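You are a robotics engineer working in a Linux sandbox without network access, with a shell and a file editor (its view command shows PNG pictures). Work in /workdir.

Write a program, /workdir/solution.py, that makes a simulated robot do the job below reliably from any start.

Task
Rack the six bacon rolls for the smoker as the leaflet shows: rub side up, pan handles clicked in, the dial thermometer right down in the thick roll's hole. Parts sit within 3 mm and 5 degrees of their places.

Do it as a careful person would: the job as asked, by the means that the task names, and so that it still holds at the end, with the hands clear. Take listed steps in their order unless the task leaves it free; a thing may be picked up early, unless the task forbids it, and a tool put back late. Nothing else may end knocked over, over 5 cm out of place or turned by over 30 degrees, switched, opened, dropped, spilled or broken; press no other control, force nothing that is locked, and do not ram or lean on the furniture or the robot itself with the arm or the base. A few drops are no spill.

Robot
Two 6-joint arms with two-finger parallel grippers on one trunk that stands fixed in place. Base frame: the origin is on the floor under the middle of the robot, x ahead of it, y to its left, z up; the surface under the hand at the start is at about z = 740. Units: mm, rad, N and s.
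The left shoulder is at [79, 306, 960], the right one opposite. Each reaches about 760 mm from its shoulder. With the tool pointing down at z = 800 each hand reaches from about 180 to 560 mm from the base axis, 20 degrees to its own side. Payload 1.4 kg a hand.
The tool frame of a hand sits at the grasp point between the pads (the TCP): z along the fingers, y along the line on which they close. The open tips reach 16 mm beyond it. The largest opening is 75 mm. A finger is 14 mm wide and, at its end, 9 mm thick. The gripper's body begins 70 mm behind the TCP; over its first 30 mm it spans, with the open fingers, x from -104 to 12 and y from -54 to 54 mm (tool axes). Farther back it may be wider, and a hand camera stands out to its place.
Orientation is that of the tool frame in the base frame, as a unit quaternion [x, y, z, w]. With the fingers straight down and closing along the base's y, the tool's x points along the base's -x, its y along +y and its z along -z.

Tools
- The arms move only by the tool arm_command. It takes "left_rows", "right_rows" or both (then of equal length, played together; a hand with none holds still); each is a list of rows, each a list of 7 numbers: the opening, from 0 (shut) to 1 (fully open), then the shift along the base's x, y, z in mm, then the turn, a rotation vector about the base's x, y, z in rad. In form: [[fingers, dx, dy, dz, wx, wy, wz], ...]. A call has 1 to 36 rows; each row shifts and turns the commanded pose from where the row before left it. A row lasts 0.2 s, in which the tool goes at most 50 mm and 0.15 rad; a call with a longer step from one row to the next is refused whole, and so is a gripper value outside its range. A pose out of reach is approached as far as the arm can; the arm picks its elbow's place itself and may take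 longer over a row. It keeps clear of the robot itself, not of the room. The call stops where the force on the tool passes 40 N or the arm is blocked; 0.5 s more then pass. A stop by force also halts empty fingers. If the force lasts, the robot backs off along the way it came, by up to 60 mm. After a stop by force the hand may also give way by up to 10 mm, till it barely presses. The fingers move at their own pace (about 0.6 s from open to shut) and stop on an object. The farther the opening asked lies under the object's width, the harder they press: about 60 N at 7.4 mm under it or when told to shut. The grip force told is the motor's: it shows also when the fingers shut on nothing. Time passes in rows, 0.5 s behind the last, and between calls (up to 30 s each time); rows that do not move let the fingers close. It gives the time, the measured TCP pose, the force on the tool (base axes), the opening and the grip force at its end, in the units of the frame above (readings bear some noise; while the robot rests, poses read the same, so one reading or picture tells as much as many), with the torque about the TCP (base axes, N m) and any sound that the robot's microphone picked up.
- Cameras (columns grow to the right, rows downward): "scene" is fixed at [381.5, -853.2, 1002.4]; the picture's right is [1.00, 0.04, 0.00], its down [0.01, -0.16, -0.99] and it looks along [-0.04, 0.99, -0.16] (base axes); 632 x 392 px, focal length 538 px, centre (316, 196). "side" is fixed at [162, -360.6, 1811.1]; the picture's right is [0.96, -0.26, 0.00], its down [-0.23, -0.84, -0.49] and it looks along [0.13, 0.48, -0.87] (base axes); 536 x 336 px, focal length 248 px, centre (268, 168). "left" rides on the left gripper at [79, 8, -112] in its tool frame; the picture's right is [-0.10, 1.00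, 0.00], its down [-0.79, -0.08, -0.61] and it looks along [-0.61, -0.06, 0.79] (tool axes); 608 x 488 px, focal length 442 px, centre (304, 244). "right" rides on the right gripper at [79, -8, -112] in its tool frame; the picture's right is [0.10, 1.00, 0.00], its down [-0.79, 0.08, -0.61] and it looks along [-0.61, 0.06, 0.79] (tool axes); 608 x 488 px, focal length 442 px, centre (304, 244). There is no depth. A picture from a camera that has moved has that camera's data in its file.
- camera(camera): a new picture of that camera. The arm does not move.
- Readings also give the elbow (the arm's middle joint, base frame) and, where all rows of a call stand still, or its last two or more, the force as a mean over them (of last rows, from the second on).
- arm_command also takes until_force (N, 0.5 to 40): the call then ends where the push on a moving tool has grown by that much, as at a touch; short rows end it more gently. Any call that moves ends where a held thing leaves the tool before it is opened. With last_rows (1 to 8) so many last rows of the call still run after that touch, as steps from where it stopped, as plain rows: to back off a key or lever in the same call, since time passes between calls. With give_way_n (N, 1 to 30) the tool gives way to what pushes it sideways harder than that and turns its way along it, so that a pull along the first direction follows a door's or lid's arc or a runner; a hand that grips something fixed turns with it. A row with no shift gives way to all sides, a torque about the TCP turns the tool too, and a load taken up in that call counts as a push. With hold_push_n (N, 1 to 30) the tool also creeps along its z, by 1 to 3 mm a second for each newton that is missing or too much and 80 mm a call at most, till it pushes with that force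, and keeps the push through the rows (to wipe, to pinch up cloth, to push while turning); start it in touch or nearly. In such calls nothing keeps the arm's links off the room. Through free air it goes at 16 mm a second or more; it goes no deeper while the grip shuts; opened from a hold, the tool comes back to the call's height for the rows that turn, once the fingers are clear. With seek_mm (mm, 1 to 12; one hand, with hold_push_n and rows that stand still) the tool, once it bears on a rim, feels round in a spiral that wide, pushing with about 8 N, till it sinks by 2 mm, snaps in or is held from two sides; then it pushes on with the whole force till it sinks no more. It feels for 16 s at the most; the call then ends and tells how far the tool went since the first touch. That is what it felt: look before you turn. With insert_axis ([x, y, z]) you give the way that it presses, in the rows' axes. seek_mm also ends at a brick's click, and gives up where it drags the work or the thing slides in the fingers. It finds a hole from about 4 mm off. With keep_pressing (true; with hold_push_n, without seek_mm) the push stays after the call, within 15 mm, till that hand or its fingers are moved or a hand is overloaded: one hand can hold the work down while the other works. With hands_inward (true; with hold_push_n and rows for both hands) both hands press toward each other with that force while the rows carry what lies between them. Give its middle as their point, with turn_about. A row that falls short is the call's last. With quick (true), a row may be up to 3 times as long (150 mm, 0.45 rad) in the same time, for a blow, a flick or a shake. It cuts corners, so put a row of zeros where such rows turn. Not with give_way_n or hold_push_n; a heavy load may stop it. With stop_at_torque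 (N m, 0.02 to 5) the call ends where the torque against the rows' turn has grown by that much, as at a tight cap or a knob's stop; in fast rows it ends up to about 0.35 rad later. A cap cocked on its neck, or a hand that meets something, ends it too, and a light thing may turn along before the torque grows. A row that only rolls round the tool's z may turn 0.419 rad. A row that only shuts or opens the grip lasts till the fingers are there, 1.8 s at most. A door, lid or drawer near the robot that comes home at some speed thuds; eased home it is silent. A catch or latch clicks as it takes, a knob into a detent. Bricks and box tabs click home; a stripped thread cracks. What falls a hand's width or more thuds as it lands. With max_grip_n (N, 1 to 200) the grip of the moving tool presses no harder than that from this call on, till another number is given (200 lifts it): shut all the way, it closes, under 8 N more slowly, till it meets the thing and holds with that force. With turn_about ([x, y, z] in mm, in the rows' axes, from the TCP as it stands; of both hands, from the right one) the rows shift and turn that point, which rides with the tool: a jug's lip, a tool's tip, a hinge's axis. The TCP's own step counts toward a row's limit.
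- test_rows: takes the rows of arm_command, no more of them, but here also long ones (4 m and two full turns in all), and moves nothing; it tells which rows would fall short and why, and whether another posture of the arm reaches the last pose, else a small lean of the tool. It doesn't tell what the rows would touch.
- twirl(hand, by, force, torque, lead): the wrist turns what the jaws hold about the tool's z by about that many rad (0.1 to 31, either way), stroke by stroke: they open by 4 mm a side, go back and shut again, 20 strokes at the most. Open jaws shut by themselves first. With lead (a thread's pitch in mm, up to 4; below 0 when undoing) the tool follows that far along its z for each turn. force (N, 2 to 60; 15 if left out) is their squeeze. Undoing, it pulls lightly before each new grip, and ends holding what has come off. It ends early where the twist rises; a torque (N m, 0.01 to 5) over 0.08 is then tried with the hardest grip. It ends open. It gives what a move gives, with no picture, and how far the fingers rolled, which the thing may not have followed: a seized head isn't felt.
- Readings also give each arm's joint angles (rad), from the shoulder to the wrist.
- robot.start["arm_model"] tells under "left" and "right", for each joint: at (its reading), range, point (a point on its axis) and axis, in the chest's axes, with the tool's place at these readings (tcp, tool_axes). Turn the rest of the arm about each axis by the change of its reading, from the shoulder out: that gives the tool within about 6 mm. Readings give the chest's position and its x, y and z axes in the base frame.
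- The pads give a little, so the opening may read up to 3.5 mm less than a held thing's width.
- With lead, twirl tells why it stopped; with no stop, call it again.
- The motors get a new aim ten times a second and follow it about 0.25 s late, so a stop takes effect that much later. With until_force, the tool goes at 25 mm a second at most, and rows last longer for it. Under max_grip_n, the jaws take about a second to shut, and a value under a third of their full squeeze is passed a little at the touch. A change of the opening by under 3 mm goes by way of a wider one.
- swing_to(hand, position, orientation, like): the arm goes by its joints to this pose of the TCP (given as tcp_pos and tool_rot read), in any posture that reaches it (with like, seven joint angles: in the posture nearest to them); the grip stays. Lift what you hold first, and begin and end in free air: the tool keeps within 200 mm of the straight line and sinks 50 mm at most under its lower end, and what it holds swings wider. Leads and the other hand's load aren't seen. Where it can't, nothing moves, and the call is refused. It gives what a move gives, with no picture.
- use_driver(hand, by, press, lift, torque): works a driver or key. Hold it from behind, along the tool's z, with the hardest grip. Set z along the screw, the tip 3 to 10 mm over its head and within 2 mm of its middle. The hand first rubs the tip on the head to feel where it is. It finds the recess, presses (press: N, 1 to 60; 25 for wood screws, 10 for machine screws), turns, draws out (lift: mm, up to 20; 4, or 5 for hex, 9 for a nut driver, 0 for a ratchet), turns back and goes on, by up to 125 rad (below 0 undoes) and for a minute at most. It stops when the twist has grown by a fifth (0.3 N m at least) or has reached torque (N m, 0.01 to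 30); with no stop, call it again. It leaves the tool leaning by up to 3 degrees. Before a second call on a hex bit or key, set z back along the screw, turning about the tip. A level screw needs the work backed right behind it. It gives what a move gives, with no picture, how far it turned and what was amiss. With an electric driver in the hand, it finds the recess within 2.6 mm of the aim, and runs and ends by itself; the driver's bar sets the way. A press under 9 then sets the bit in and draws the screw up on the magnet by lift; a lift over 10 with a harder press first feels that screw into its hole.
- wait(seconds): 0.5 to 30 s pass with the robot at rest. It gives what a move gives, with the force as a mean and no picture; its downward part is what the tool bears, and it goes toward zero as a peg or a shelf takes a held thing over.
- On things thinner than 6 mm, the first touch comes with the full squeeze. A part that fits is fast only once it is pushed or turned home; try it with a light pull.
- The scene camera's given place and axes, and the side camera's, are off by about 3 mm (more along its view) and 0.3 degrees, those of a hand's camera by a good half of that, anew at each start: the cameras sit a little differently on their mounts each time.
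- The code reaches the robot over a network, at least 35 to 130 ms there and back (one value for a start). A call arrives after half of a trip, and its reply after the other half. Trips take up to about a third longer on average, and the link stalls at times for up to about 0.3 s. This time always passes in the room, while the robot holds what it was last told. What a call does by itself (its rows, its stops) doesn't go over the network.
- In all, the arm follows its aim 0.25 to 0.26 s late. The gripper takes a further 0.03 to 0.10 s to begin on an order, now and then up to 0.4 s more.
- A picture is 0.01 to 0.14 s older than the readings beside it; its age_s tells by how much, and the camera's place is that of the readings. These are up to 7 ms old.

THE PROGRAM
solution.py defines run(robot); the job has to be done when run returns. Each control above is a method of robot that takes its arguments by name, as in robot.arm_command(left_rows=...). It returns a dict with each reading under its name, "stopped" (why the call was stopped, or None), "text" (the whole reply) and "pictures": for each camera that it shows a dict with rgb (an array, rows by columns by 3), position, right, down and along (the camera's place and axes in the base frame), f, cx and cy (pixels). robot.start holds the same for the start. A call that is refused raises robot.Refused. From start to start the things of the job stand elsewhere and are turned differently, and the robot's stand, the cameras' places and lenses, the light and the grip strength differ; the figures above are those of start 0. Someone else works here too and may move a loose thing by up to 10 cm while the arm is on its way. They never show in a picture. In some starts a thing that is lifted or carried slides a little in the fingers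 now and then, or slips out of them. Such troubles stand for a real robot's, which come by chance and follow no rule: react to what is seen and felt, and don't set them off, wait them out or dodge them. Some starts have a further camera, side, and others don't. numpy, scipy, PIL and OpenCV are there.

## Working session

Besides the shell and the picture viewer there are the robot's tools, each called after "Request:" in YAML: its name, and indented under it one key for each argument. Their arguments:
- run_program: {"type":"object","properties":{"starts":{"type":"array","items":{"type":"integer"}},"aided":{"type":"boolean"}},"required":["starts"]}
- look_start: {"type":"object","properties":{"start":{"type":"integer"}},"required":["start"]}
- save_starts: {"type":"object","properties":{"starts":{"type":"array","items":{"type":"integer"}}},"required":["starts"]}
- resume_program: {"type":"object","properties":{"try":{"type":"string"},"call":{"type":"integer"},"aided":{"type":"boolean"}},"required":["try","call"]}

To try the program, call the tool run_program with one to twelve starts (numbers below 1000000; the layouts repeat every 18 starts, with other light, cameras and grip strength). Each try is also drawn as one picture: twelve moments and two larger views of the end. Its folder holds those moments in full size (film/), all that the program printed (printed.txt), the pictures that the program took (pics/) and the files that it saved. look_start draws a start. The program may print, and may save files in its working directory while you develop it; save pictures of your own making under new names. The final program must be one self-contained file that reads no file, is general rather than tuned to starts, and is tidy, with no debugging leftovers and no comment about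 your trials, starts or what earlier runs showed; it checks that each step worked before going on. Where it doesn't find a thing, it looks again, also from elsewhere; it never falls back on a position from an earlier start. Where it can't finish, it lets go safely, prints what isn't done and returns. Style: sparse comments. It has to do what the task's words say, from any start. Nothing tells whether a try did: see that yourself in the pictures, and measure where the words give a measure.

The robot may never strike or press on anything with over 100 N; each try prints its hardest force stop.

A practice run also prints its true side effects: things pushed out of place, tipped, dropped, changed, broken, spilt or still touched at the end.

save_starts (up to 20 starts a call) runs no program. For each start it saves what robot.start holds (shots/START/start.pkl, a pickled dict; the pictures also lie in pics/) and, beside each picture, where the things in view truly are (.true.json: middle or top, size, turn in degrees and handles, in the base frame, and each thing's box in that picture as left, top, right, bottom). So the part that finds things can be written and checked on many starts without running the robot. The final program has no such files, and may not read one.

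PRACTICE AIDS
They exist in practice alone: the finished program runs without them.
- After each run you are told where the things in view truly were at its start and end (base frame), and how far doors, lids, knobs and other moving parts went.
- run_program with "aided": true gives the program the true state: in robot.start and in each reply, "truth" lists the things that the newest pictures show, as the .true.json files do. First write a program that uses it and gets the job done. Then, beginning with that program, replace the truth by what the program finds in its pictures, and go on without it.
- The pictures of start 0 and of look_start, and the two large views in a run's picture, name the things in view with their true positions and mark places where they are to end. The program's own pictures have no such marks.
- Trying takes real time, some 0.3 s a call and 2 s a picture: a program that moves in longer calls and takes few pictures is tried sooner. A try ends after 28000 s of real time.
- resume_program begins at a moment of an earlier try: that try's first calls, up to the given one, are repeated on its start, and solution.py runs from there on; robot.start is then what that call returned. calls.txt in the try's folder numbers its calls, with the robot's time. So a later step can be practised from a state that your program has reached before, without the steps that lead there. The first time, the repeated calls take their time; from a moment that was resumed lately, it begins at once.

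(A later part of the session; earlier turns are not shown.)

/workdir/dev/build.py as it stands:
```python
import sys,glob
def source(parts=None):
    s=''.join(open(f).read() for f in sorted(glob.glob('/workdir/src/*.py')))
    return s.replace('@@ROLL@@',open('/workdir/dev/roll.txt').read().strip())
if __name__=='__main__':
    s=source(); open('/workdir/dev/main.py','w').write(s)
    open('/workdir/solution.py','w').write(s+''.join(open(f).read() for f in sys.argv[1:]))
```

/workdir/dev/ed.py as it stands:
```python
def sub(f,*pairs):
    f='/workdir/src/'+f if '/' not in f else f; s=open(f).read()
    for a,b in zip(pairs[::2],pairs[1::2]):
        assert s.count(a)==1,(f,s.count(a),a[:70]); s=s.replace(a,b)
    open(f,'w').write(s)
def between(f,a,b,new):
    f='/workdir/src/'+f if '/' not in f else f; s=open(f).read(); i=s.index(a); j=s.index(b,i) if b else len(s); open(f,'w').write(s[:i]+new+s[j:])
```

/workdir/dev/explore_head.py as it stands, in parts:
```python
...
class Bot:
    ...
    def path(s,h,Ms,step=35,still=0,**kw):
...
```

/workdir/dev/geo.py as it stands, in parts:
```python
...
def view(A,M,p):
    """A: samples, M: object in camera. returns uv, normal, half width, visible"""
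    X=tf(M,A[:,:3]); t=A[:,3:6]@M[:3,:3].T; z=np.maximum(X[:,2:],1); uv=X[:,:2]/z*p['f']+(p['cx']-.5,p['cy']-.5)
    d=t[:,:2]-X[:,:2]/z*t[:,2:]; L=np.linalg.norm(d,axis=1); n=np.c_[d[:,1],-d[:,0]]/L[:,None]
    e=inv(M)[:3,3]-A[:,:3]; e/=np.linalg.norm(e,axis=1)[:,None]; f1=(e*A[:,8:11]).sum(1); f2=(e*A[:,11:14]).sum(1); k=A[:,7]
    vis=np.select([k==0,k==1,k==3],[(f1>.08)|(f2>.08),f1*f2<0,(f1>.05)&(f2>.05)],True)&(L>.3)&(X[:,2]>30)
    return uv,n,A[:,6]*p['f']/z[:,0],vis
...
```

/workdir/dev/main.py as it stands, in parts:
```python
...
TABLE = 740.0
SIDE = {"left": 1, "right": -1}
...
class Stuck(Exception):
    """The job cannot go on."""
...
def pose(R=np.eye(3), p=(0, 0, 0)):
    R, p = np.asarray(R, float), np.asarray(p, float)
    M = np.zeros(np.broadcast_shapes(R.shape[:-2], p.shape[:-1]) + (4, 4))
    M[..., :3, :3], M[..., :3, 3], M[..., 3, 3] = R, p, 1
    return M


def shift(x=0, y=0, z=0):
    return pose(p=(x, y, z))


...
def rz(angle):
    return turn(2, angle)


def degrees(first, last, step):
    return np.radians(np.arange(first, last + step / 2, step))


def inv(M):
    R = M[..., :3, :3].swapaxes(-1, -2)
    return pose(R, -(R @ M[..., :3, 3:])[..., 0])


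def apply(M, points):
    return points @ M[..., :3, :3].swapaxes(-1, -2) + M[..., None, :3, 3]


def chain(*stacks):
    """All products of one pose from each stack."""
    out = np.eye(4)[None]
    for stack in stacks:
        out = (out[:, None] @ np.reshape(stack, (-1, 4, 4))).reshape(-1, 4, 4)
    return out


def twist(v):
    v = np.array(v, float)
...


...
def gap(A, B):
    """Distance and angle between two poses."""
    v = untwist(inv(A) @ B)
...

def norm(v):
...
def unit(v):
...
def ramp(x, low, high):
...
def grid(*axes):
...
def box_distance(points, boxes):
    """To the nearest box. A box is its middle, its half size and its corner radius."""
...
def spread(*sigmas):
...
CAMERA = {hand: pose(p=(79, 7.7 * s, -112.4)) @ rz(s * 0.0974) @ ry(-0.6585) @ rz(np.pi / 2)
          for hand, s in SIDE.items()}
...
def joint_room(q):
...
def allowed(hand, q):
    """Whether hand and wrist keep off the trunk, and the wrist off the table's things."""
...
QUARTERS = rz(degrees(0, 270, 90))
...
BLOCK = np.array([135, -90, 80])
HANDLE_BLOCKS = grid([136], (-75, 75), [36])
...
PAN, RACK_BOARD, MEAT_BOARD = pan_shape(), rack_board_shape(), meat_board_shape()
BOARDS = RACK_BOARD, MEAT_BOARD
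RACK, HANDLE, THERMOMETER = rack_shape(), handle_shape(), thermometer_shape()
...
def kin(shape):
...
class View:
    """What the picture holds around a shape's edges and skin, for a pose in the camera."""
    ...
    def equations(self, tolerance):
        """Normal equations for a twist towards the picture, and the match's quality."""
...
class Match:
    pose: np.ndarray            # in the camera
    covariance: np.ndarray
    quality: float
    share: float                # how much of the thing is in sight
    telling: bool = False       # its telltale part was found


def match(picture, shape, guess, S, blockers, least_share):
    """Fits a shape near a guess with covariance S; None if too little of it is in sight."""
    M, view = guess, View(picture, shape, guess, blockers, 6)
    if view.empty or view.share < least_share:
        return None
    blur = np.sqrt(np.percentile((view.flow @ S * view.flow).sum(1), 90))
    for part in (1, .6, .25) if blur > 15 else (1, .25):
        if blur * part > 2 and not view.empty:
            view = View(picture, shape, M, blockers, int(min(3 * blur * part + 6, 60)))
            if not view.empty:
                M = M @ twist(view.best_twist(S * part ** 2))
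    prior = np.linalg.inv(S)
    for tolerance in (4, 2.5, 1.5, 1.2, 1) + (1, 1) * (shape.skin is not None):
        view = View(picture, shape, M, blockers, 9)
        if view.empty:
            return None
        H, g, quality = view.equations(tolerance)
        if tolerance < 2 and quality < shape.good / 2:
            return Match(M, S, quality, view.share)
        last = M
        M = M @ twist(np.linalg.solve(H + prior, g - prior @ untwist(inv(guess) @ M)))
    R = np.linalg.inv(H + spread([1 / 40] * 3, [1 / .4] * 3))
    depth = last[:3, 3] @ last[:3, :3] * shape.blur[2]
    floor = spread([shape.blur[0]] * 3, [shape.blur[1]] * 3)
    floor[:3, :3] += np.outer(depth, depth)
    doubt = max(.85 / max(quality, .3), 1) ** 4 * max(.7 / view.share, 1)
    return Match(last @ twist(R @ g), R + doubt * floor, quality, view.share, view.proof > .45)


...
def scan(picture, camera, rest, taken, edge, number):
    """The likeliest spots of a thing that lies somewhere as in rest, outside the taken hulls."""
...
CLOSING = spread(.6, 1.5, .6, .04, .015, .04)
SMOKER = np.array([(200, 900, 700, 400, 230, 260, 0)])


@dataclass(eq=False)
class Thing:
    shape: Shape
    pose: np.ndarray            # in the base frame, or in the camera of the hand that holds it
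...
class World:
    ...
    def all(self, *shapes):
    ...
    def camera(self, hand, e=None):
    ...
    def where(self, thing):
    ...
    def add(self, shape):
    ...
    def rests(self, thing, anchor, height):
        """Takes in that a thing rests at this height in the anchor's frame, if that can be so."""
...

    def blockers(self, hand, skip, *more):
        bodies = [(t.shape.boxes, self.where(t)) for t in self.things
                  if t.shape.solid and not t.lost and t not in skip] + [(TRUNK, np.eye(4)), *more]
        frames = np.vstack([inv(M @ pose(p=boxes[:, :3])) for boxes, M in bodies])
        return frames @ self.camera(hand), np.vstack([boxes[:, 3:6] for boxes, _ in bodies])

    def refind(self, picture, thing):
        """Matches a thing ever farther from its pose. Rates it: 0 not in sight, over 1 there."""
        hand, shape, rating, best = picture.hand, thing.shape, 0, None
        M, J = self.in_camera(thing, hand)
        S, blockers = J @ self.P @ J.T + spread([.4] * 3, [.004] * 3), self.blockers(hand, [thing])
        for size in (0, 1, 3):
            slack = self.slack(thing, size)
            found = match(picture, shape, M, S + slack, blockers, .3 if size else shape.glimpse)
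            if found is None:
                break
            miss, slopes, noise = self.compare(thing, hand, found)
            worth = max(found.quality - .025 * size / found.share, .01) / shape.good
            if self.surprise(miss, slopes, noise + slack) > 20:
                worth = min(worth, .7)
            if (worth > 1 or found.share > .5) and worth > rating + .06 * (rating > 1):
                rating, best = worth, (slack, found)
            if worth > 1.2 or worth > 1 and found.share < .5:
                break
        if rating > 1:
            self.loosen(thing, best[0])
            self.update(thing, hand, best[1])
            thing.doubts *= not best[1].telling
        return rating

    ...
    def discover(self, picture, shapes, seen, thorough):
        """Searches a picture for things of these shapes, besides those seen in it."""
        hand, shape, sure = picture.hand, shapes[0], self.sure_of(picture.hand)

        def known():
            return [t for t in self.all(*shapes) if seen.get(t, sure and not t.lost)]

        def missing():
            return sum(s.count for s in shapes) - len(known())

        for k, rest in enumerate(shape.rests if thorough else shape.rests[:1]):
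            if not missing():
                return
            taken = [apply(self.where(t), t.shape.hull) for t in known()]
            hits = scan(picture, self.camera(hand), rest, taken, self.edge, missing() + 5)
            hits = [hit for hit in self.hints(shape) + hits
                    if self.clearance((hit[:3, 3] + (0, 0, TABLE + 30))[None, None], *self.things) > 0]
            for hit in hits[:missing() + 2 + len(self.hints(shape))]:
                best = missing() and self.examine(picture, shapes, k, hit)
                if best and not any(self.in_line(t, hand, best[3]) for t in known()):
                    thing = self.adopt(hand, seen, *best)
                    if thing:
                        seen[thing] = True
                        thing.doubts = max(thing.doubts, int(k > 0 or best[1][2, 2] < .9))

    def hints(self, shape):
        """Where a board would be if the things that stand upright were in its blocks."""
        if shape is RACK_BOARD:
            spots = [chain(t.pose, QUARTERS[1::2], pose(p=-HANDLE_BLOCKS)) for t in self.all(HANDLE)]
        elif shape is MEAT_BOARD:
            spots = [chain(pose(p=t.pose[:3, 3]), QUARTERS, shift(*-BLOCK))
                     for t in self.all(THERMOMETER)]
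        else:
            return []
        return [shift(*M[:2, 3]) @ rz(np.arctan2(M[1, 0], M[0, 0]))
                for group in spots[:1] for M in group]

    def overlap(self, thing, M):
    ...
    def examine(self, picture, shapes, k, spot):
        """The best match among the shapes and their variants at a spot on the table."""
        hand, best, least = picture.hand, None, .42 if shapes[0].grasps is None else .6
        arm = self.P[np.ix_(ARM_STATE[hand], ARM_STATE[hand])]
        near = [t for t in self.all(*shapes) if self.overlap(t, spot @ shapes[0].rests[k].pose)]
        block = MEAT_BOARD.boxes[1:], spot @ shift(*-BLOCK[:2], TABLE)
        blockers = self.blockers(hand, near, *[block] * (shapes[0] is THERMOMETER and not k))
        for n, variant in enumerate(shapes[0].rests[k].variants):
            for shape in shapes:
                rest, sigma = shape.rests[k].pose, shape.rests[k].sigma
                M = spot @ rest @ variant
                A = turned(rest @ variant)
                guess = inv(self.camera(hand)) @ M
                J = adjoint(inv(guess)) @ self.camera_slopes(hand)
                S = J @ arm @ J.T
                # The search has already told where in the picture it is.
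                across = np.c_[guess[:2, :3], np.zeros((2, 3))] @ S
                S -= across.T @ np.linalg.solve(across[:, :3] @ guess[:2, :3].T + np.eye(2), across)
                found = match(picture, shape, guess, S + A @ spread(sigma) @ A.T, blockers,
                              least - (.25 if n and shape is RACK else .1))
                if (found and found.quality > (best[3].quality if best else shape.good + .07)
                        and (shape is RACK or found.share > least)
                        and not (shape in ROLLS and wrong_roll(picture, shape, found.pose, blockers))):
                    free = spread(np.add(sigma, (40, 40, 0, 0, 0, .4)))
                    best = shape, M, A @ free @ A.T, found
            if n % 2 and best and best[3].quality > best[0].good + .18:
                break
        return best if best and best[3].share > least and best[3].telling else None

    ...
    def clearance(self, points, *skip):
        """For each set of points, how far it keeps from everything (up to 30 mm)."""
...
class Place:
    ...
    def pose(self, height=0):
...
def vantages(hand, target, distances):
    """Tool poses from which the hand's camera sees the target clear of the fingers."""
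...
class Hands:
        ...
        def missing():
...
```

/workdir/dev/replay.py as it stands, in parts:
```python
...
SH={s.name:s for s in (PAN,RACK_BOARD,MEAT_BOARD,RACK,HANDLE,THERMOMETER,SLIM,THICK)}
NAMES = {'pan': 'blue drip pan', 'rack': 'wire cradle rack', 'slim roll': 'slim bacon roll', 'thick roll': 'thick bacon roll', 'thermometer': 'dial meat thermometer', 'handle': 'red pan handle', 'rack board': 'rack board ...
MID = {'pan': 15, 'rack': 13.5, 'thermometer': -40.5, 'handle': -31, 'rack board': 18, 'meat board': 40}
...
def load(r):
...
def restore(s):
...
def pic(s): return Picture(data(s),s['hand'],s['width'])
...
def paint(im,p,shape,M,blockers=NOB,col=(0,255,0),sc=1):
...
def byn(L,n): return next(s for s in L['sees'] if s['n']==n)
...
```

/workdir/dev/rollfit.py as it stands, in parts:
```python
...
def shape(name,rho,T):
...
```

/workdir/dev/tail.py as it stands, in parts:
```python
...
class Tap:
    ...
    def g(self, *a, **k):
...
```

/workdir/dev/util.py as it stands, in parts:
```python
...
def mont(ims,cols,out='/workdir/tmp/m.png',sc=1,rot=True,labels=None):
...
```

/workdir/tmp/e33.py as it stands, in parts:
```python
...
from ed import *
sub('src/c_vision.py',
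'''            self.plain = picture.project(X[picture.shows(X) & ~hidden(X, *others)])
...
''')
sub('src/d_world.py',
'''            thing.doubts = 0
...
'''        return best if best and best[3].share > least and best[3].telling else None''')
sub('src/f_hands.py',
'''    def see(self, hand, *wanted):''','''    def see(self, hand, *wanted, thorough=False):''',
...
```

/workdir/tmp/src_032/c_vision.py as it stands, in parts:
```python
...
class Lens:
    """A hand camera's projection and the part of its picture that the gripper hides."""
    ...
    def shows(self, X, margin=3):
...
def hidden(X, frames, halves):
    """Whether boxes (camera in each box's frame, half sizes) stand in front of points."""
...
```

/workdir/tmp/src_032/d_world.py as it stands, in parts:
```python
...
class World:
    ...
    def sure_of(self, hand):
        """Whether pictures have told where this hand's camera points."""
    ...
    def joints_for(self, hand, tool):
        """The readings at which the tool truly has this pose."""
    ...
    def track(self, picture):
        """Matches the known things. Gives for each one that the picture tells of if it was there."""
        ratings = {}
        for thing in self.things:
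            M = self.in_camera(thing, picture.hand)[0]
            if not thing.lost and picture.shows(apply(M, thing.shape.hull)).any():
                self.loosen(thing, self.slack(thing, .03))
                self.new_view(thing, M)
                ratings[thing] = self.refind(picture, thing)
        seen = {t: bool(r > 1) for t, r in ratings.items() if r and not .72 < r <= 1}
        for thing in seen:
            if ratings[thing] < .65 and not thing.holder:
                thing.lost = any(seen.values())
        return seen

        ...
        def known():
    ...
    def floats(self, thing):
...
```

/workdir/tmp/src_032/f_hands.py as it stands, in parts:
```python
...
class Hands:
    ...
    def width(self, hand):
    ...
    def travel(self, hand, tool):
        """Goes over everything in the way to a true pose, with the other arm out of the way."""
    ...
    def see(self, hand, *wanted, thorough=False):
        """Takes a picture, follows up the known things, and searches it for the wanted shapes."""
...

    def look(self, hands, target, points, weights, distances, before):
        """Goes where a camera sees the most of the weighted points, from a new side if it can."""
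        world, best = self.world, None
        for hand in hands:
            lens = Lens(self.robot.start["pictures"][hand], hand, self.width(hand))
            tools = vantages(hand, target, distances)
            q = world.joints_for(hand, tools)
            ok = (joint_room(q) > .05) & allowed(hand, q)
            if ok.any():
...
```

View /workdir/tmp/m.png

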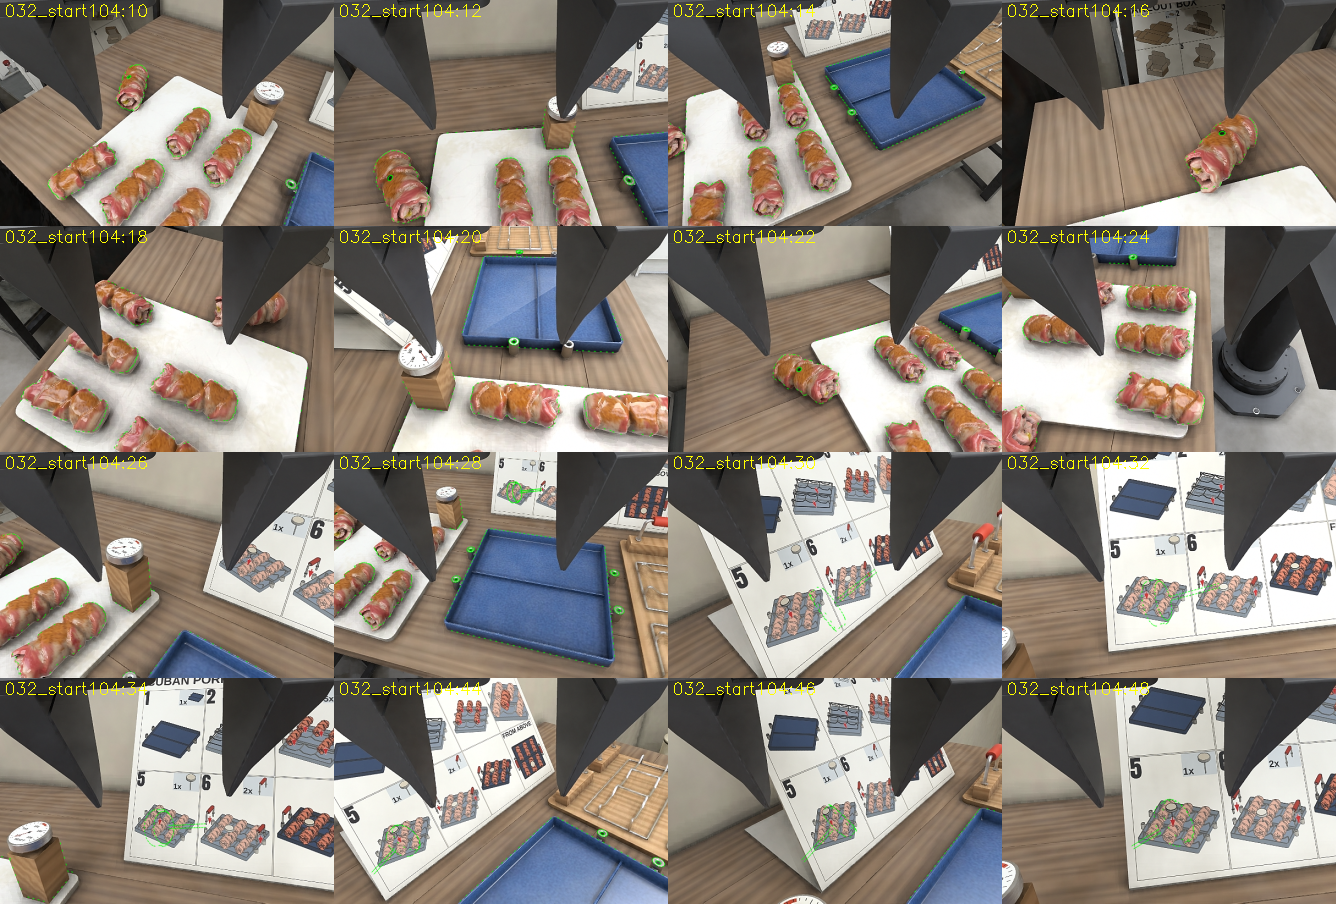

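```bash
cd /workdir && cat > tmp/t40.py <<'E'
import sys; sys.path.insert(0,'/workdir/dev')
from replay import *
L=load(sys.argv[1])
for n in map(int,sys.argv[2].split(',')):
    s=byn(L,n); w=restore(s['post']); w.things=[t for t in w.things if t.shape is not THERMOMETER]; p=pic(s); h=s['hand']
    tr=[u for u in s['truth'] if u['name']==NAMES['thermometer']]
    print(n,tr and tr[0]['centre'])
    for k,rest in enumerate(THERMOMETER.rests[:int(sys.argv[3])]):
        hits=scan(p,w.camera(h),rest,[],200,6)
        print('  ',k,[x[:2,3].round().tolist() for x in hits])
    print('  ',[(g[:3,3].round().tolist(),m and (round(m[1],2),round(m[2],2))) for name,g,m in s['matches'] if name=='thermometer'][:4])
E
python tmp/t40.py 032_start104 10,12,14,20,26,28 1
```

```text
10 [602.0, 265.0, 798.0]
   0 [[582.0, 177.0], [303.0, 360.0], [342.0, 294.0], [591.0, 252.0], [471.0, 288.0], [759.0, 210.0]]
   [([-228.0, -34.0, 357.0], (np.float64(0.38), np.float64(0.38))), ([85.0, -118.0, 275.0], (np.float64(0.43), np.float64(0.72))), ([8.0, -122.0, 268.0], (np.float64(0.34), np.float64(0.72)))]
12 [602.0, 265.0, 798.0]
   0 [[598.0, 183.0], [535.0, 330.0], [538.0, 432.0], [607.0, 141.0], [580.0, 273.0], [502.0, 285.0]]
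   [([-177.0, -12.0, 382.0], (np.float64(0.33), np.float64(0.64))), ([-36.0, -65.0, 328.0], (np.float64(0.22), np.float64(0.75))), ([66.0, -71.0, 325.0], (np.float64(0.23), np.float64(0.73)))]
14 [602.0, 265.0, 798.0]
   0 [[589.0, 260.0], [490.0, 425.0], [547.0, 203.0], [268.0, 323.0], [352.0, 323.0], [646.0, 203.0]]
   [([117.0, 94.0, 509.0], None), ([224.0, -16.0, 393.0], (np.float64(0.32), np.float64(0.63))), ([48.0, 86.0, 498.0], (np.float64(0.51), np.float64(0.77)))]
20 [602.0, 265.0, 798.0]
   0 [[595.0, 278.0], [472.0, 287.0], [661.0, 254.0], [538.0, 290.0], [421.0, 284.0], [487.0, 35.0]]
   [([87.0, -41.0, 250.0], None), ([-35.0, -53.0, 234.0], (np.float64(0.37), np.float64(0.75))), ([150.0, -22.0, 273.0], (np.float64(0.18), np.float64(0.69))), ([-137.0, -73.0, 351.0], (np.float64(0.23), np.float64(1.0)))]
26 [602.0, 265.0, 798.0]
   0 [[593.0, 260.0], [590.0, 131.0], [521.0, 239.0], [491.0, 311.0], [500.0, 191.0], [443.0, 227.0]]
   [([51.0, -3.0, 300.0], (np.float64(0.92), np.float64(0.55))), ([-54.0, -40.0, 234.0], (np.float64(0.38), np.float64(0.64))), ([74.0, -42.0, 240.0], (np.float64(0.42), np.float64(0.55))), ([164.0, -124.0, 299.0], None)]
28 [602.0, 265.0, 798.0]
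   0 [[591.0, 258.0], [555.0, -129.0], [279.0, 243.0], [552.0, 129.0], [273.0, 204.0], [453.0, 192.0]]
   [([118.0, 115.0, 534.0], (np.float64(0.93), np.float64(0.52))), ([-247.0, 33.0, 431.0], (np.float64(0.57), np.float64(0.63))), ([3.0, 70.0, 481.0], (np.float64(0.46), np.float64(0.75))), ([60.0, -35.0, 511.0], (np.float64(0.24), np.float64(0.73)))]
```

```bash
cd /workdir && ls runs | sed 's/_.*//' | uniq -c | tail -12 | tr '\n' ' '; cat > tmp/t41.py <<'E'
"""chance level of true and false matches"""
import sys,glob; sys.path.insert(0,'/workdir/dev')
from replay import *
from multiprocessing import Pool
cv2.setNumThreads(1)
def one(r):
    try: L=load(r)
    except Exception: return []
    out=[]; tpan=None
    for s in L['sees']:
        tp=[t for t in s['truth'] or [] if t['name']==NAMES['pan']]
        if tp: tpan=shift(*tp[0]['centre'][:2],TABLE)@rz(np.radians(tp[0]['yaw']+90))
        if tpan is None: continue
        w=restore(s['post']); h=s['hand']; p=None
        if not w.all(PAN): continue
        G=tpan@inv(w.all(PAN)[0].pose)
        if G[0,0]<0: G=tpan@rz(np.pi)@inv(w.all(PAN)[0].pose)
        done=set()
        for name,g,m in s['matches']:
            sh=SH[name]
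            if not m or sh not in (THERMOMETER,HANDLE,RACK) or m[1]<sh.good or m[2]<.4: continue
            W=w.camera(h)@m[0]; C=G@W@shift(z=MID[name]); tr=[u for u in s['truth'] if u['name']==NAMES[name]]
            u=min(tr,key=lambda u:norm(u['centre']-C[:3,3]),default=None); ok=bool(u and norm(u['centre']-C[:3,3])<25 and abs(np.degrees(np.arccos(C[2,2].clip(-1,1)))-u['tilt'])<15)
            if ok and (name in done or (not s['wanted'] and u['tilt']<30)): continue
            if ok: done.add(name)
            p=p or pic(s); B=w.blockers(h,[t for t in w.all(sh) if w.overlap(t,W) or sh.count==1]); v=View(p,sh,m[0],B,9)
            if v.empty: continue
            q=v.equations(1)[2]; ch=[]
            d=8/v.scale
            for a in np.arange(4)*np.pi/2+.6:
                v2=View(p,sh,shift(d*np.cos(a),d*np.sin(a))@m[0],B,9)
                if not v2.empty: ch.append(v2.equations(1)[2])
            out.append((name,ok,v.proof,q,np.mean(ch),r,s['n'],u and u['tilt']))
    return out
rs=[d.split('/')[-1] for a in sys.argv[1:] for d in sorted(glob.glob(f'/workdir/runs/{a}*'))]
with Pool(2) as p: R=sum(p.map(one,rs),[])
pickle.dump(R,open('tmp/chance.pkl','wb'))
for name in sorted({r[0] for r in R}):
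    for ok,lab in ((True,'up'),(True,'lying'),(False,'false')):
        v=[r for r in R if r[:2]==(name,ok) and r[2]>.45 and (not ok or (r[7]>30)==(lab=='lying'))]
        if v:
            print(name,lab,len(v))
            for k,f in (('q',lambda r:r[3]),('ch',lambda r:r[4]),('q-ch',lambda r:r[3]-r[4])): print('    ',k,np.percentile([f(r) for r in v],[0,5,10,25,50,75,90,100]).round(2))
E
time python tmp/t41.py 032 031 030 029
```

```text
      1 021       1 022       3 023       6 024       4 025       7 026       3 027       3 028       4 029       6 030       5 031       6 032 handle up 70
     q [0.78 0.82 0.83 0.85 0.88 0.89 0.91 0.94]
     ch [0.11 0.12 0.13 0.16 0.2  0.25 0.31 0.36]
     q-ch [0.48 0.55 0.57 0.61 0.67 0.71 0.75 0.83]
handle lying 17
     q [0.78 0.79 0.8  0.84 0.88 0.91 0.92 0.95]
     ch [0.13 0.15 0.16 0.18 0.21 0.3  0.37 0.42]
     q-ch [0.47 0.48 0.49 0.61 0.65 0.69 0.72 0.73]
handle false 3
     q [0.69 0.7  0.71 0.73 0.78 0.8  0.82 0.83]
     ch [0.25 0.25 0.25 0.26 0.27 0.34 0.38 0.41]
     q-ch [0.42 0.42 0.42 0.42 0.42 0.47 0.51 0.53]
rack up 90
     q [0.89 0.94 0.95 0.96 0.96 0.97 0.98 0.98]
     ch [0.24 0.31 0.32 0.37 0.4  0.44 0.48 0.61]
     q-ch [0.33 0.42 0.48 0.51 0.56 0.6  0.64 0.72]
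rack false 20
     q [0.69 0.69 0.7  0.71 0.75 0.81 0.86 0.87]
     ch [0.22 0.27 0.27 0.3  0.32 0.33 0.34 0.4 ]
     q-ch [0.36 0.37 0.38 0.39 0.42 0.5  0.54 0.65]
thermometer up 47
     q [0.61 0.69 0.71 0.86 0.9  0.92 0.93 0.95]
     ch [0.21 0.26 0.26 0.29 0.34 0.37 0.42 0.57]
     q-ch [0.37 0.39 0.4  0.47 0.54 0.57 0.62 0.64]
thermometer lying 48
     q [0.6  0.64 0.68 0.77 0.81 0.85 0.87 0.9 ]
     ch [0.17 0.19 0.19 0.21 0.26 0.29 0.33 0.44]
     q-ch [0.28 0.41 0.44 0.49 0.54 0.58 0.63 0.67]
thermometer false 105
     q [0.57 0.6  0.61 0.63 0.67 0.72 0.75 0.8 ]
     ch [0.23 0.27 0.3  0.39 0.46 0.49 0.52 0.59]
     q-ch [0.1  0.13 0.15 0.19 0.22 0.26 0.38 0.49]
real	0m22.597s
user	0m33.151s
sys	0m6.197s
```

```bash
cd /workdir && cat dev/ed.py && cat > tmp/e40.py <<'E'
import sys; sys.path.insert(0,'/workdir/dev')
from ed import sub
sub('c_vision','''    return Match(last @ twist(R @ g), R + doubt * floor, quality, view.share, view.proof > .45)
''','''    telling = view.proof > .45
    if telling and shape.plugs:
        # In clutter, a shape fits nearly as well a little to the side.
        beside = [View(picture, shape, pose(p=way * 8 / view.scale) @ last, blockers, 9)
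                  for way in (rz(.6) @ QUARTERS)[:, :3, 0]]
        telling = quality > .33 + np.mean([0 if v.empty else v.equations(1)[2] for v in beside])
    return Match(last @ twist(R @ g), R + doubt * floor, quality, view.share, telling)
''','''    telling: bool = False       # its telltale part was found''','''    telling: bool = False       # nothing else would look like this''')
sub('d_world','''        hand, best, least = picture.hand, None, .42 if shapes[0].grasps is None else .6
        arm =''','''        hand, best, in_block = picture.hand, None, shapes[0] is THERMOMETER and not k
        least = .42 if shapes[0].grasps is None or in_block else .6
        arm =''','''        blockers = self.blockers(hand, near, *[block] * (shapes[0] is THERMOMETER and not k))
''','''        blockers = self.blockers(self.camera(hand), near, *[block] * in_block)
''','''    def blockers(self, hand, skip, *more):
''','''    def blockers(self, camera, skip, *more):
''','''        return frames @ self.camera(hand), np.vstack''','''        return frames @ camera, np.vstack''',
'''        S, blockers = J @ self.P @ J.T + spread([.4] * 3, [.004] * 3), self.blockers(hand, [thing])
''','''        S = J @ self.P @ J.T + spread([.4] * 3, [.004] * 3)
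        blockers = self.blockers(self.camera(hand), [thing])
''','''            hits = [hit for hit in self.hints(shape) + hits
                    if self.clearance((hit[:3, 3] + (0, 0, TABLE + 30))[None, None], *self.things) > 0]
            for hit in hits[:missing() + 2 + len(self.hints(shape))]:
''','''            hits = [hit for hit in hits if not self.fenced(hit[:3, 3] + (0, 0, TABLE + 30))]
            for hit in self.hints(shape) * (k == 0) + hits[:missing() + 2]:
''','''        """Where a board would be if the things that stand upright were in its blocks."""
        if shape is RACK_BOARD:
            spots = [chain(t.pose, QUARTERS[1::2], pose(p=-HANDLE_BLOCKS)) for t in self.all(HANDLE)]
        elif shape is MEAT_BOARD:
            spots = [chain(pose(p=t.pose[:3, 3]), QUARTERS, shift(*-BLOCK))
                     for t in self.all(THERMOMETER)]
        else:
            return []
        return [shift(*M[:2, 3]) @ rz(np.arctan2(M[1, 0], M[0, 0]))
                for group in spots[:1] for M in group]
''','''        """Where a board, or what stands in its blocks, would be to judge by the other."""
        other, offsets = HINTS.get(shape, (None, None))
        return [shift(*M[:2, 3]) @ rz(np.arctan2(M[1, 0], M[0, 0]))
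                for thing in self.all(other)[:1] for M in self.where(thing) @ offsets]

    def fenced(self, point):
        return any(box_distance(apply(inv(M), point[None]), boxes) < 3 for boxes, M in self.fences)
''','''SMOKER = np.array([(200, 900, 700, 400, 230, 260, 0)])
''','''SMOKER = np.array([(200, 900, 700, 400, 230, 260, 0)])
HINTS = {RACK_BOARD: (HANDLE, chain(QUARTERS[1::2], pose(p=-HANDLE_BLOCKS))),
         HANDLE: (RACK_BOARD, chain(pose(p=HANDLE_BLOCKS), QUARTERS[1])),
         MEAT_BOARD: (THERMOMETER, chain(QUARTERS, shift(*-BLOCK))),
         THERMOMETER: (MEAT_BOARD, shift(*BLOCK)[None])}
''')
E
python tmp/e40.py; sed -n 60,200p src/a_base.py; grep -rn "blockers(" dev/*.py tmp/t32.py tmp/t33.py tmp/t24.py | grep -v main.py
```

```text
def sub(f,*pairs):
    f='/workdir/src/'+f if '/' not in f else f; s=open(f).read()
    for a,b in zip(pairs[::2],pairs[1::2]):
        assert s.count(a)==1,(f,s.count(a),a[:70]); s=s.replace(a,b)
    open(f,'w').write(s)
def between(f,a,b,new):
    f='/workdir/src/'+f if '/' not in f else f; s=open(f).read(); i=s.index(a); j=s.index(b,i) if b else len(s); open(f,'w').write(s[:i]+new+s[j:])
def degrees(first, last, step):
    return np.radians(np.arange(first, last + step / 2, step))


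def inv(M):
    R = M[..., :3, :3].swapaxes(-1, -2)
    return pose(R, -(R @ M[..., :3, 3:])[..., 0])


def apply(M, points):
    return points @ M[..., :3, :3].swapaxes(-1, -2) + M[..., None, :3, 3]


def chain(*stacks):
    """All products of one pose from each stack."""
    out = np.eye(4)[None]
    for stack in stacks:
        out = (out[:, None] @ np.reshape(stack, (-1, 4, 4))).reshape(-1, 4, 4)
    return out


def twist(v):
    v = np.array(v, float)
    return pose(Rotation.from_rotvec(v[..., 3:]).as_matrix(), v[..., :3])


def untwist(M):
    return np.concatenate([M[..., :3, 3], Rotation.from_matrix(M[..., :3, :3]).as_rotvec()], -1)


def adjoint(M):
    R = M[:3, :3]
    return np.block([[R, np.cross(M[:3, 3], R.T).T], [np.zeros((3, 3)), R]])


def gap(A, B):
    """Distance and angle between two poses."""
    v = untwist(inv(A) @ B)
    return norm(v[..., :3]), norm(v[..., 3:])


def norm(v):
    return np.sqrt(np.einsum("...i,...i", v, v))


def unit(v):
    return v / np.maximum(norm(v), 1e-9)[..., None]


def ramp(x, low, high):
    return np.clip((x - low) / (high - low), 0, 1)


def grid(*axes):
    return np.array(list(itertools.product(*axes)), float)


def box_distance(points, boxes):
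    """To the nearest box. A box is its middle, its half size and its corner radius."""
    out = abs(points[..., None, :] - boxes[:, :3]) - boxes[:, 3:6] + boxes[:, 6:]
    return (norm(np.maximum(out, 0)) + np.minimum(out.max(-1), 0) - boxes[:, 6]).min(-1)


def spread(*sigmas):
    return np.diag(np.square(np.hstack(sigmas), dtype=float))


# ---------------------------------------------------------------- the arms

DOWN = ry(np.pi)
JOINT_LOW = np.array([-2.58, -1.536, 0.58, -1.536, -1.536, -2.059])
JOINT_HIGH = np.array([2.58, 2.059, 3.054, 1.536, 1.536, 2.059])
WRIST_TO_TCP = (43.8, 0, 166.4)
TRUNK = np.array([(0, 0, TABLE, 148, 414, 108, 0)]
                 + [(60, 300 * s, 930, 42, 42, 100, 30) for s in SIDE.values()])
CAMERA = {hand: pose(p=(79, 7.7 * s, -112.4)) @ rz(s * 0.0974) @ ry(-0.6585) @ rz(np.pi / 2)
          for hand, s in SIDE.items()}


def shoulder(hand):
    return np.array([60, 300 * SIDE[hand], 960.0])


def forward(hand, q):
    q = np.moveaxis(q, -1, 0)
    return (shift(*shoulder(hand)) @ rz(q[0]) @ shift(20) @ ry(q[1]) @ shift(z=264) @ ry(q[2])
            @ shift(-60, 0, 245) @ ry(q[3]) @ shift(z=73.9) @ rx(q[4]) @ rz(q[5])
            @ shift(*WRIST_TO_TCP))


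def backward(hand, M):
    """Joint angles for tool poses; out of reach, the elbow's angle falls below its limit."""
    wrist = M[..., :3, 3] - M[..., :3, :3] @ WRIST_TO_TCP - shoulder(hand)
    q0 = np.arctan2(wrist[..., 1], wrist[..., 0])
    A = rz(-q0) @ M
    pitch = np.arctan2(A[..., 0, 2], A[..., 2, 2]) % (2 * np.pi)
    r = norm(wrist[..., :2]) - 20 - 73.9 * np.sin(pitch)
    z = wrist[..., 2] - 73.9 * np.cos(pitch)
    upper, fore = 264, np.hypot(245, 60)
    c = (r * r + z * z - upper ** 2 - fore ** 2) / (2 * upper * fore)
    bend = np.arccos(np.clip(c, -1, 1))
    q1 = np.arctan2(r, z) - np.arctan2(fore * np.sin(bend), upper + fore * np.cos(bend))
    q2 = bend + np.arctan2(60, 245) - 100 * np.maximum(c - 1, 0)
    return np.stack([q0, q1, q2, pitch - q1 - q2, -np.arcsin(np.clip(A[..., 1, 2], -1, 1)),
                     np.arctan2(A[..., 1, 0], A[..., 1, 1])], -1)


def finger_back(z):
    return np.interp(-z, (-16, 30, 52), (-7, -50, -104))


def finger(opening, side, tip):
    """Points on one wedge-shaped finger, in the tool frame."""
    z = np.array([16, 9, 2, -5, -12, -19, -26, -33, -39, -45, -52, -70])
    back, thickness = finger_back(z), np.interp(-z, (-16, 0, 52), (tip, 9, 23))
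    return np.vstack([np.c_[x, side * (opening / 2 + y), z] for y in (0 * z, thickness)
                      for x in (7 - np.minimum(z, 0) / 25, back, back / 2)])


def in_fingers(points, opening):
    """Whether points in the tool frame are in the way of the fingers or of the palm."""
    x, y, z = np.moveaxis(points, -1, 0)
    beside = (abs(y) > opening / 2) & (abs(y) < opening / 2 + 30)
    return (z < 19) & (x < 14) & (x > finger_back(z) - 8) & (beside | (z < -55))


def hand_points(hand, opening):
    palm = grid(np.linspace(-104, 12, 6), np.linspace(-56, 56, 6), [-70])
    wrist = np.vstack([grid((-104, -46, 12), (-56, 0, 56), (-100, -135)),
                       grid((-89, -44, 1), (-45, 0, 45), (-170, -205))])
    camera = apply(CAMERA[hand], grid((-22, 0, 22), (-20, 0, 20), (-24, 4)))
    return np.vstack([finger(opening, 1, 9), finger(opening, -1, 9), palm, wrist, camera])


def joint_room(q):
    return np.minimum(q - JOINT_LOW, JOINT_HIGH - q).min(-1)


def allowed(hand, q):
    """Whether hand and wrist keep off the trunk, and the wrist off the table's things."""
    tools, points = forward(hand, q), hand_points(hand, 70)
dev/replay.py:34:        if not t.lost and p.shows(apply(M,t.shape.hull)).any(): paint(im,p,t.shape,M,w.blockers(s['hand'],[t]),(0,255,255) if t.holder else (0,255,0),sc)
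dev/rolldata.py:30:                    m=match(p,SH[n],M,A@spread([2.5]*3,[.01]*3)@A.T,w.blockers(h,*own),.08)
dev/rolldata.py:37:                out.append(dict(run=r,n=s['n'],name=n,M=M,S=A@Sc@A.T+spread([.3]*3,.008,.008,.005),blockers=w.blockers(h,*own),file=s['file'],data=s['data'],hand=h,width=s['width'],held=any(u.holder for u in own),z=t['centre'][2]))
dev/rolltilt.py:26:                m=match(p,SH[k],M,A@spread([2.5]*3,[.01]*3)@A.T,w.blockers(h,*o,*own),.08)
dev/rolltilt.py:32:            m=match(p,SH[n],M,spread([1.5]*3,[.02]*3),w.blockers(h,*own),.3); q.append(m.quality if m else np.nan)
dev/rolltilt.py:33:        group.setdefault(tuple(t['centre']),[]).append((q,[dict(run=r,n=s['n'],name=n,M=M,S=adjoint(inv(M))@Sc@adjoint(inv(M)).T+spread([.3]*3,.008,.008,.008),blockers=w.blockers(h,*own),file=s['file'],data=s['data'],hand=h,width=s['width'],held=False,z=0,tipped=True) for M in cands]))Traceback (most recent call last):
  File "/workdir/tmp/e40.py", line 3, in <module>
    sub('c_vision','''    return Match(last @ twist(R @ g), R + doubt * floor, quality, view.share, view.proof > .45)
    ~~~^^^^^^^^^^^^^^^^^^^^^^^^^^^^^^^^^^^^^^^^^^^^^^^^^^^^^^^^^^^^^^^^^^^^^^^^^^^^^^^^^^^^^^^^^^^^^^^^^^^^^^^^^^^^^^
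    ''','''    telling = view.proof > .45
    ^^^^^^^^^^^^^^^^^^^^^^^^^^^^^^^^^^^^^
    ...<5 lines>...
        return Match(last @ twist(R @ g), R + doubt * floor, quality, view.share, telling)
        ^^^^^^^^^^^^^^^^^^^^^^^^^^^^^^^^^^^^^^^^^^^^^^^^^^^^^^^^^^^^^^^^^^^^^^^^^^^^^^^^^^
    ''','''    telling: bool = False       # its telltale part was found''','''    telling: bool = False       # nothing else would look like this''')
    ^^^^^^^^^^^^^^^^^^^^^^^^^^^^^^^^^^^^^^^^^^^^^^^^^^^^^^^^^^^^^^^^^^^^^^^^^^^^^^^^^^^^^^^^^^^^^^^^^^^^^^^^^^^^^^^^^^^^^^^^^^^^^^^^^^^^^^^^^^^^^^^^^^
  File "/workdir/dev/ed.py", line 2, in sub
    f='/workdir/src/'+f if '/' not in f else f; s=open(f).read()
                                                  ~~~~^^^
FileNotFoundError: [Errno 2] No such file or directory: '/workdir/src/c_vision'
```

```bash
cd /workdir && sed -i "s/sub('c_vision',/sub('c_vision.py',/; s/sub('d_world',/sub('d_world.py',/" tmp/e40.py && python tmp/e40.py && sed -i "s/w.blockers(s\['hand'\],/w.blockers(w.camera(s['hand']),/" dev/replay.py && sed -i "s/w.blockers(h,/w.blockers(w.camera(h),/g" tmp/t41.py tmp/t35.py tmp/t33.py && cat > tmp/e41.py <<'E'
import sys; sys.path.insert(0,'/workdir/dev')
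from ed import sub,between
between('f_hands.py','    def look(self, hands',None,'''    def look(self, hands, target, points, weights, distances, before, thing=None):
        """Goes where a camera sees the most of the weighted points, from a new side if it can."""
        world, best = self.world, None
        skip = [t for t in world.things if t.holder or t is thing]
        frames, halves = world.blockers(np.eye(4), skip)
        for hand in hands:
            lens = Lens(self.robot.start["pictures"][hand], hand, self.width(hand))
            tools = vantages(hand, target, distances)
            q = world.joints_for(hand, tools)
            ok = (joint_room(q) > .05) & allowed(hand, q)
            if ok.any():
                body = apply(tools[ok], self.body(hand))
                ok[ok] = (world.clearance(body) > 29) & (body[..., 2].min(1) > TABLE + 125)
            if not ok.any():
                continue
            tools, q, cameras = tools[ok], q[ok], tools[ok] @ CAMERA[hand]
            X, rays = apply(inv(cameras), points), unit(cameras[:, None, :3, 3] - points)
            shown = (lens.shows(X, 12 if thing else 30) * ramp(-X[..., 2], -750, -400)
                     * ramp(rays[..., 2], .35, .8))
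            for row, sight, camera in zip(shown, X, cameras):
                row[row > 0] *= ~hidden(sight[row > 0], frames @ camera, halves)
            score = shown @ weights / weights.sum() * (1 - .04 * norm(q - world.joints[hand]))
            score *= (300 / norm(X).mean(1)) ** .3
            for old in before:
                far, angle = gap(old, tools)
                score *= 1 - .8 * np.exp(-(far / 150) ** 2 - (angle / .7) ** 2)
            k = score.argmax()
            if best is None or score[k] > best[0]:
                best = score[k], hand, tools[k], shown[k]
        if best is None:
            return None, np.zeros(len(points))
        _, hand, tool, shown = best
        self.travel(hand, tool)
        before.append(tool)
        return hand, shown

    def look_at(self, thing, before, *wanted, hands=None):
        M = self.world.where(thing)
        points = apply(M, thing.shape.hull)
        size = np.ptp(thing.shape.hull, axis=0).max()
        for hand in hands or sorted(SIDE, key=lambda h: (h in self.parked, -SIDE[h] * M[1, 3])):
            if self.look([hand], points.mean(0), points, np.ones(len(points)),
                         np.array([160, 210, 260]) + .6 * size, before, thing)[0]:
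                return self.see(hand, *wanted, thorough=True).get(thing)
        return None

    def search(self, near, *wanted):
        """Looks over the table from a spot outward till all things of these shapes are known."""
        def missing():
            return [s for shapes in wanted for s in shapes
                    if sum(not t.lost for t in self.world.all(s)) < s.count]

        def around(spot, radius):
            return 1 / (1 + (norm(cells[:, :2] - spot[:2]) / radius) ** 4)

        world, before = self.world, []
        cells = grid(np.arange(world.edge + 45, 730, 30), np.arange(-660, 680, 30), [TABLE + 25])
        unseen, thorough = np.ones(len(cells)), False
        for _ in range(40):
            if thing := next((t for t in world.things if t.doubts), None):
                thing.doubts += 1
                self.look_at(thing, before, kin(thing.shape))
                if thing.lost or thing.doubts > 3 or not thing.doubts and world.floats(thing):
                    thing.lost, thing.doubts = True, 0
                continue
            if not (lacking := missing()):
                return
            homes = [M[:3, 3] for shape in lacking if shape.plugs for M in world.hints(shape)]
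            weights = unseen * (.02 + around(near, 170) + sum(4 * around(p, 70) for p in homes))
            crowd = np.exp(-(norm(cells[:, None] - cells) / 110) ** 2) @ weights
            target = cells[crowd.argmax()]
            hands = [h for h in SIDE if SIDE[h] * target[1] > -150 and world.sure_of(h)]
            hand, shown = self.look(hands or list(SIDE), target, cells, weights, (330, 420), before)
            unseen *= 1 - np.maximum(.85 * shown ** .5, .5 * (norm(cells - target) < 100))
            count = sum(not t.lost for t in world.things)
            if hand:
                self.see(hand, *[s for s in wanted if set(s) & set(lacking)], thorough=thorough)
            if not thorough and count >= sum(not t.lost for t in world.things):
                unseen[:], thorough = 1, True
        world.things = [t for t in world.things if not (t.lost and t.shape in BOARDS)]
        if needed := [s.name for s in missing() if s not in BOARDS]:
            raise Stuck("not found: " + ", ".join(needed))
''')
sub('d_world.py','''            if ratings[thing] < .65 and not thing.holder:
''','''            if not thing.holder and (ratings[thing] < .65 or self.fenced(thing.pose[:3, 3])):
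''')
E
python tmp/e41.py; cat tmp/drop.py; cat dev/build.py
```

```text
SHORT = True
if SHORT:
    STEPS[:] = STEPS[3:]; SLOTS[:] = sum(STEPS, []); STEPS[0][0].on = None
    _finish, _miss = Job.finish, Job.miss
    def finish(self): self.done[THICK_ROLL] = self.world.all(THICK)[0]; _finish(self)
    Job.finish = finish; Job.miss = lambda self, t, s: 0 if s is THICK_ROLL else _miss(self, t, s)
DROPS = {THERMOMETER: 1, HANDLE: 2}
_put2 = Job.put
def put2(self, t, p, *a):
    w = self.world; hand = t.holder; done = self.__dict__.setdefault('dropped', [])
    if p.final and t not in done and sum(u.shape is t.shape for u in done) < DROPS.get(t.shape, 0):
        done.append(t); rng = np.random.default_rng(int(abs(t.pose[:3, 3]).sum() * 1e4) % 100000)
        q = joint_path(w.joints[hand], w.joints_for(hand, self.tool_over(t, p, t.shape.depth + 30)), 40)
        self.follow(hand, forward(hand, q[1:int(rng.integers(14, 40))]), 26)
        note('DROP', t.shape.name, w.where(t)[:3, 3]); self.set_fingers(hand, 75); w.hand_over(t, None); t.lost = True
        raise Mishap('dropped on purpose')
    return _put2(self, t, p, *a)
Job.put = put2
import sys,glob
def source(parts=None):
    s=''.join(open(f).read() for f in sorted(glob.glob('/workdir/src/*.py')))
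    return s.replace('@@ROLL@@',open('/workdir/dev/roll.txt').read().strip())
if __name__=='__main__':
    s=source(); open('/workdir/dev/main.py','w').write(s)
    open('/workdir/solution.py','w').write(s+''.join(open(f).read() for f in sys.argv[1:]))
```

```bash
cd /workdir && python dev/build.py dev/tail.py && cat > tmp/t42.py <<'E'
import sys; sys.path.insert(0,'/workdir/dev')
from replay import *
L=load(sys.argv[1])
for n in map(int,sys.argv[2].split(',')):
    s=byn(L,n); w=restore(s['post']); w.things=[t for t in w.things if t.shape is not THERMOMETER]; p=pic(s); h=s['hand']
    seen={t:True for t in w.things}; w.discover(p,[THERMOMETER],seen,True)
    print(n,[(t.pose[:3,3],t.pose[2,2],t.doubts) for t in w.all(THERMOMETER)])
E
python tmp/t42.py 032_start104 10,12,14,20,26,28,30,32,44,46;python tmp/t42.py 032_start105 10,12,14,16,28,86
```

```text
10 []
12 []
14 []
20 []
26 [(array([594.37, 264.74, 838.08]), np.float64(0.9999401372110496), 0)]
28 [(array([591.64, 260.37, 840.3 ]), np.float64(0.9999448231120458), 0)]
30 []
32 []
44 []
46 []
10 []
12 []
14 []
16 []
28 []
86 []
```

```bash
cd /workdir && cat > tmp/t42.py <<'E'
import sys; sys.path.insert(0,'/workdir/dev')
from replay import *
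L=load(sys.argv[1]); ims=[]
_m=main.match; G=[]
def m2(p,sh,g,*a):
    m=_m(p,sh,g,*a); G.append((g,m)); return m
main.match=m2
for n in map(int,sys.argv[2].split(',')):
    s=byn(L,n); w=restore(s['post']); w.things=[t for t in w.things if t.shape is not THERMOMETER]; p=pic(s); h=s['hand']; G.clear()
    seen={t:True for t in w.things}; w.discover(p,[THERMOMETER],seen,True)
    print(n,[(t.pose[:3,3],t.pose[2,2],t.doubts) for t in w.all(THERMOMETER)],[u['centre'] for u in s['truth'] if 'therm' in u['name']])
    print('   guesses',sorted({tuple((w.camera(h)@g@shift(z=-10))[:3,3].round(-1).tolist()) for g,m in G}))
    ms=sorted([m for g,m in G if m],key=lambda m:-m.quality)[:4]
    for m in ms: print('    ',(w.camera(h)@m.pose)[:3,3],round(m.quality,2),round(m.share,2),m.telling)
    im=cv2.imread(s['file']); paint(im,p,THERMOMETER,ms[0].pose); ims.append(im[:410])
mont(ims,min(len(ims),3),sc=.8)
E
python tmp/t42.py 032_start104 12,14,20;python tmp/t42.py 032_start105 10,12,28
```

```text
12 [] [[602.0, 265.0, 798.0]]
   guesses [(460.0, 190.0, 750.0), (460.0, 190.0, 770.0), (460.0, 200.0, 770.0), (480.0, 310.0, 800.0), (530.0, 210.0, 800.0), (530.0, 330.0, 830.0), (540.0, 210.0, 800.0), (540.0, 430.0, 830.0), (550.0, 190.0, 750.0), (550.0, 190.0, 770.0), (550.0, 200.0, 770.0), (600.0, 180.0, 830.0), (600.0, 270.0, 830.0), (730.0, 670.0, 800.0), (780.0, 700.0, 750.0), (780.0, 700.0, 770.0)]
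     [726.83 663.66 794.37] 0.65 0.49 False
     [737.35 654.43 805.32] 0.58 0.54 False
     [728.69 664.78 817.28] 0.57 0.42 False
     [724.76 665.21 817.31] 0.56 0.38 False
14 [] [[602.0, 265.0, 798.0]]
   guesses [(220.0, 50.0, 760.0), (220.0, 50.0, 770.0), (230.0, 80.0, 800.0), (230.0, 240.0, 770.0), (230.0, 240.0, 800.0), (230.0, 250.0, 800.0), (240.0, 240.0, 760.0), (240.0, 240.0, 770.0), (490.0, 420.0, 830.0), (550.0, 200.0, 830.0), (590.0, 260.0, 830.0), (650.0, 70.0, 800.0), (670.0, 240.0, 760.0), (670.0, 240.0, 770.0)]
     [599.3  261.49 835.36] 0.96 0.42 True
     [598.47 261.78 835.91] 0.95 0.39 True
     [677.48  60.16 805.43] 0.79 0.89 False
     [672.32 245.24 775.93] 0.76 0.36 False
20 [] [[602.0, 265.0, 798.0]]
   guesses [(380.0, 210.0, 760.0), (380.0, 210.0, 770.0), (380.0, 230.0, 800.0), (410.0, 300.0, 760.0), (410.0, 300.0, 770.0), (440.0, 240.0, 800.0), (460.0, 210.0, 760.0), (460.0, 210.0, 770.0), (470.0, 290.0, 830.0), (480.0, 230.0, 800.0), (600.0, 270.0, 830.0), (600.0, 280.0, 830.0), (660.0, 250.0, 830.0)]
     [595.87 267.35 838.27] 0.97 0.36 True
     [596.17 266.96 837.65] 0.94 0.36 False
     [431.24 241.9  813.78] 0.47 0.74 False
     [447.48 276.03 779.39] 0.47 0.87 False
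10 [] [[552.0, 178.0, 765.0]]
   guesses [(460.0, 530.0, 830.0), (470.0, 660.0, 760.0), (470.0, 660.0, 770.0), (530.0, 530.0, 830.0), (530.0, 590.0, 800.0), (550.0, 170.0, 800.0), (550.0, 200.0, 830.0), (560.0, 230.0, 830.0), (560.0, 640.0, 760.0), (560.0, 640.0, 770.0), (570.0, 170.0, 760.0), (570.0, 170.0, 770.0), (610.0, 710.0, 800.0)]
     [462.34 669.2  756.67] 0.7 0.27 False
     [575.43 169.51 760.26] 0.68 0.67 False
     [577.44 169.73 757.84] 0.68 0.67 False
     [573.46 169.22 783.8 ] 0.67 0.72 True
12 [] [[552.0, 178.0, 765.0]]
   guesses [(250.0, 370.0, 830.0), (380.0, 130.0, 760.0), (380.0, 130.0, 770.0), (420.0, 140.0, 800.0), (460.0, 120.0, 760.0), (460.0, 120.0, 770.0), (460.0, 290.0, 830.0), (510.0, 160.0, 830.0), (550.0, 170.0, 800.0), (550.0, 200.0, 830.0), (590.0, 160.0, 770.0), (600.0, 160.0, 760.0), (600.0, 160.0, 770.0), (620.0, 160.0, 800.0)]
     [553.06 167.08 774.5 ] 0.75 0.67 False
     [605.62 164.07 756.12] 0.72 0.59 False
     [601.15 168.04 749.39] 0.72 0.34 False
     [566.17 172.02 785.55] 0.7 0.71 False
28 [] [[552.0, 178.0, 765.0]]
   guesses [(480.0, 290.0, 800.0), (480.0, 300.0, 800.0), (490.0, 260.0, 750.0), (490.0, 260.0, 770.0), (490.0, 360.0, 800.0), (500.0, 330.0, 760.0), (500.0, 330.0, 770.0), (530.0, 170.0, 760.0), (530.0, 170.0, 770.0), (530.0, 350.0, 830.0), (540.0, 430.0, 830.0), (560.0, 200.0, 830.0), (590.0, 340.0, 830.0)]
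     [551.66 167.27 772.97] 0.92 0.48 False
     [479.37 284.85 792.73] 0.55 0.49 False
     [480.18 284.37 792.86] 0.54 0.46 False
     [524.61 167.86 759.75] 0.52 0.62 False
```

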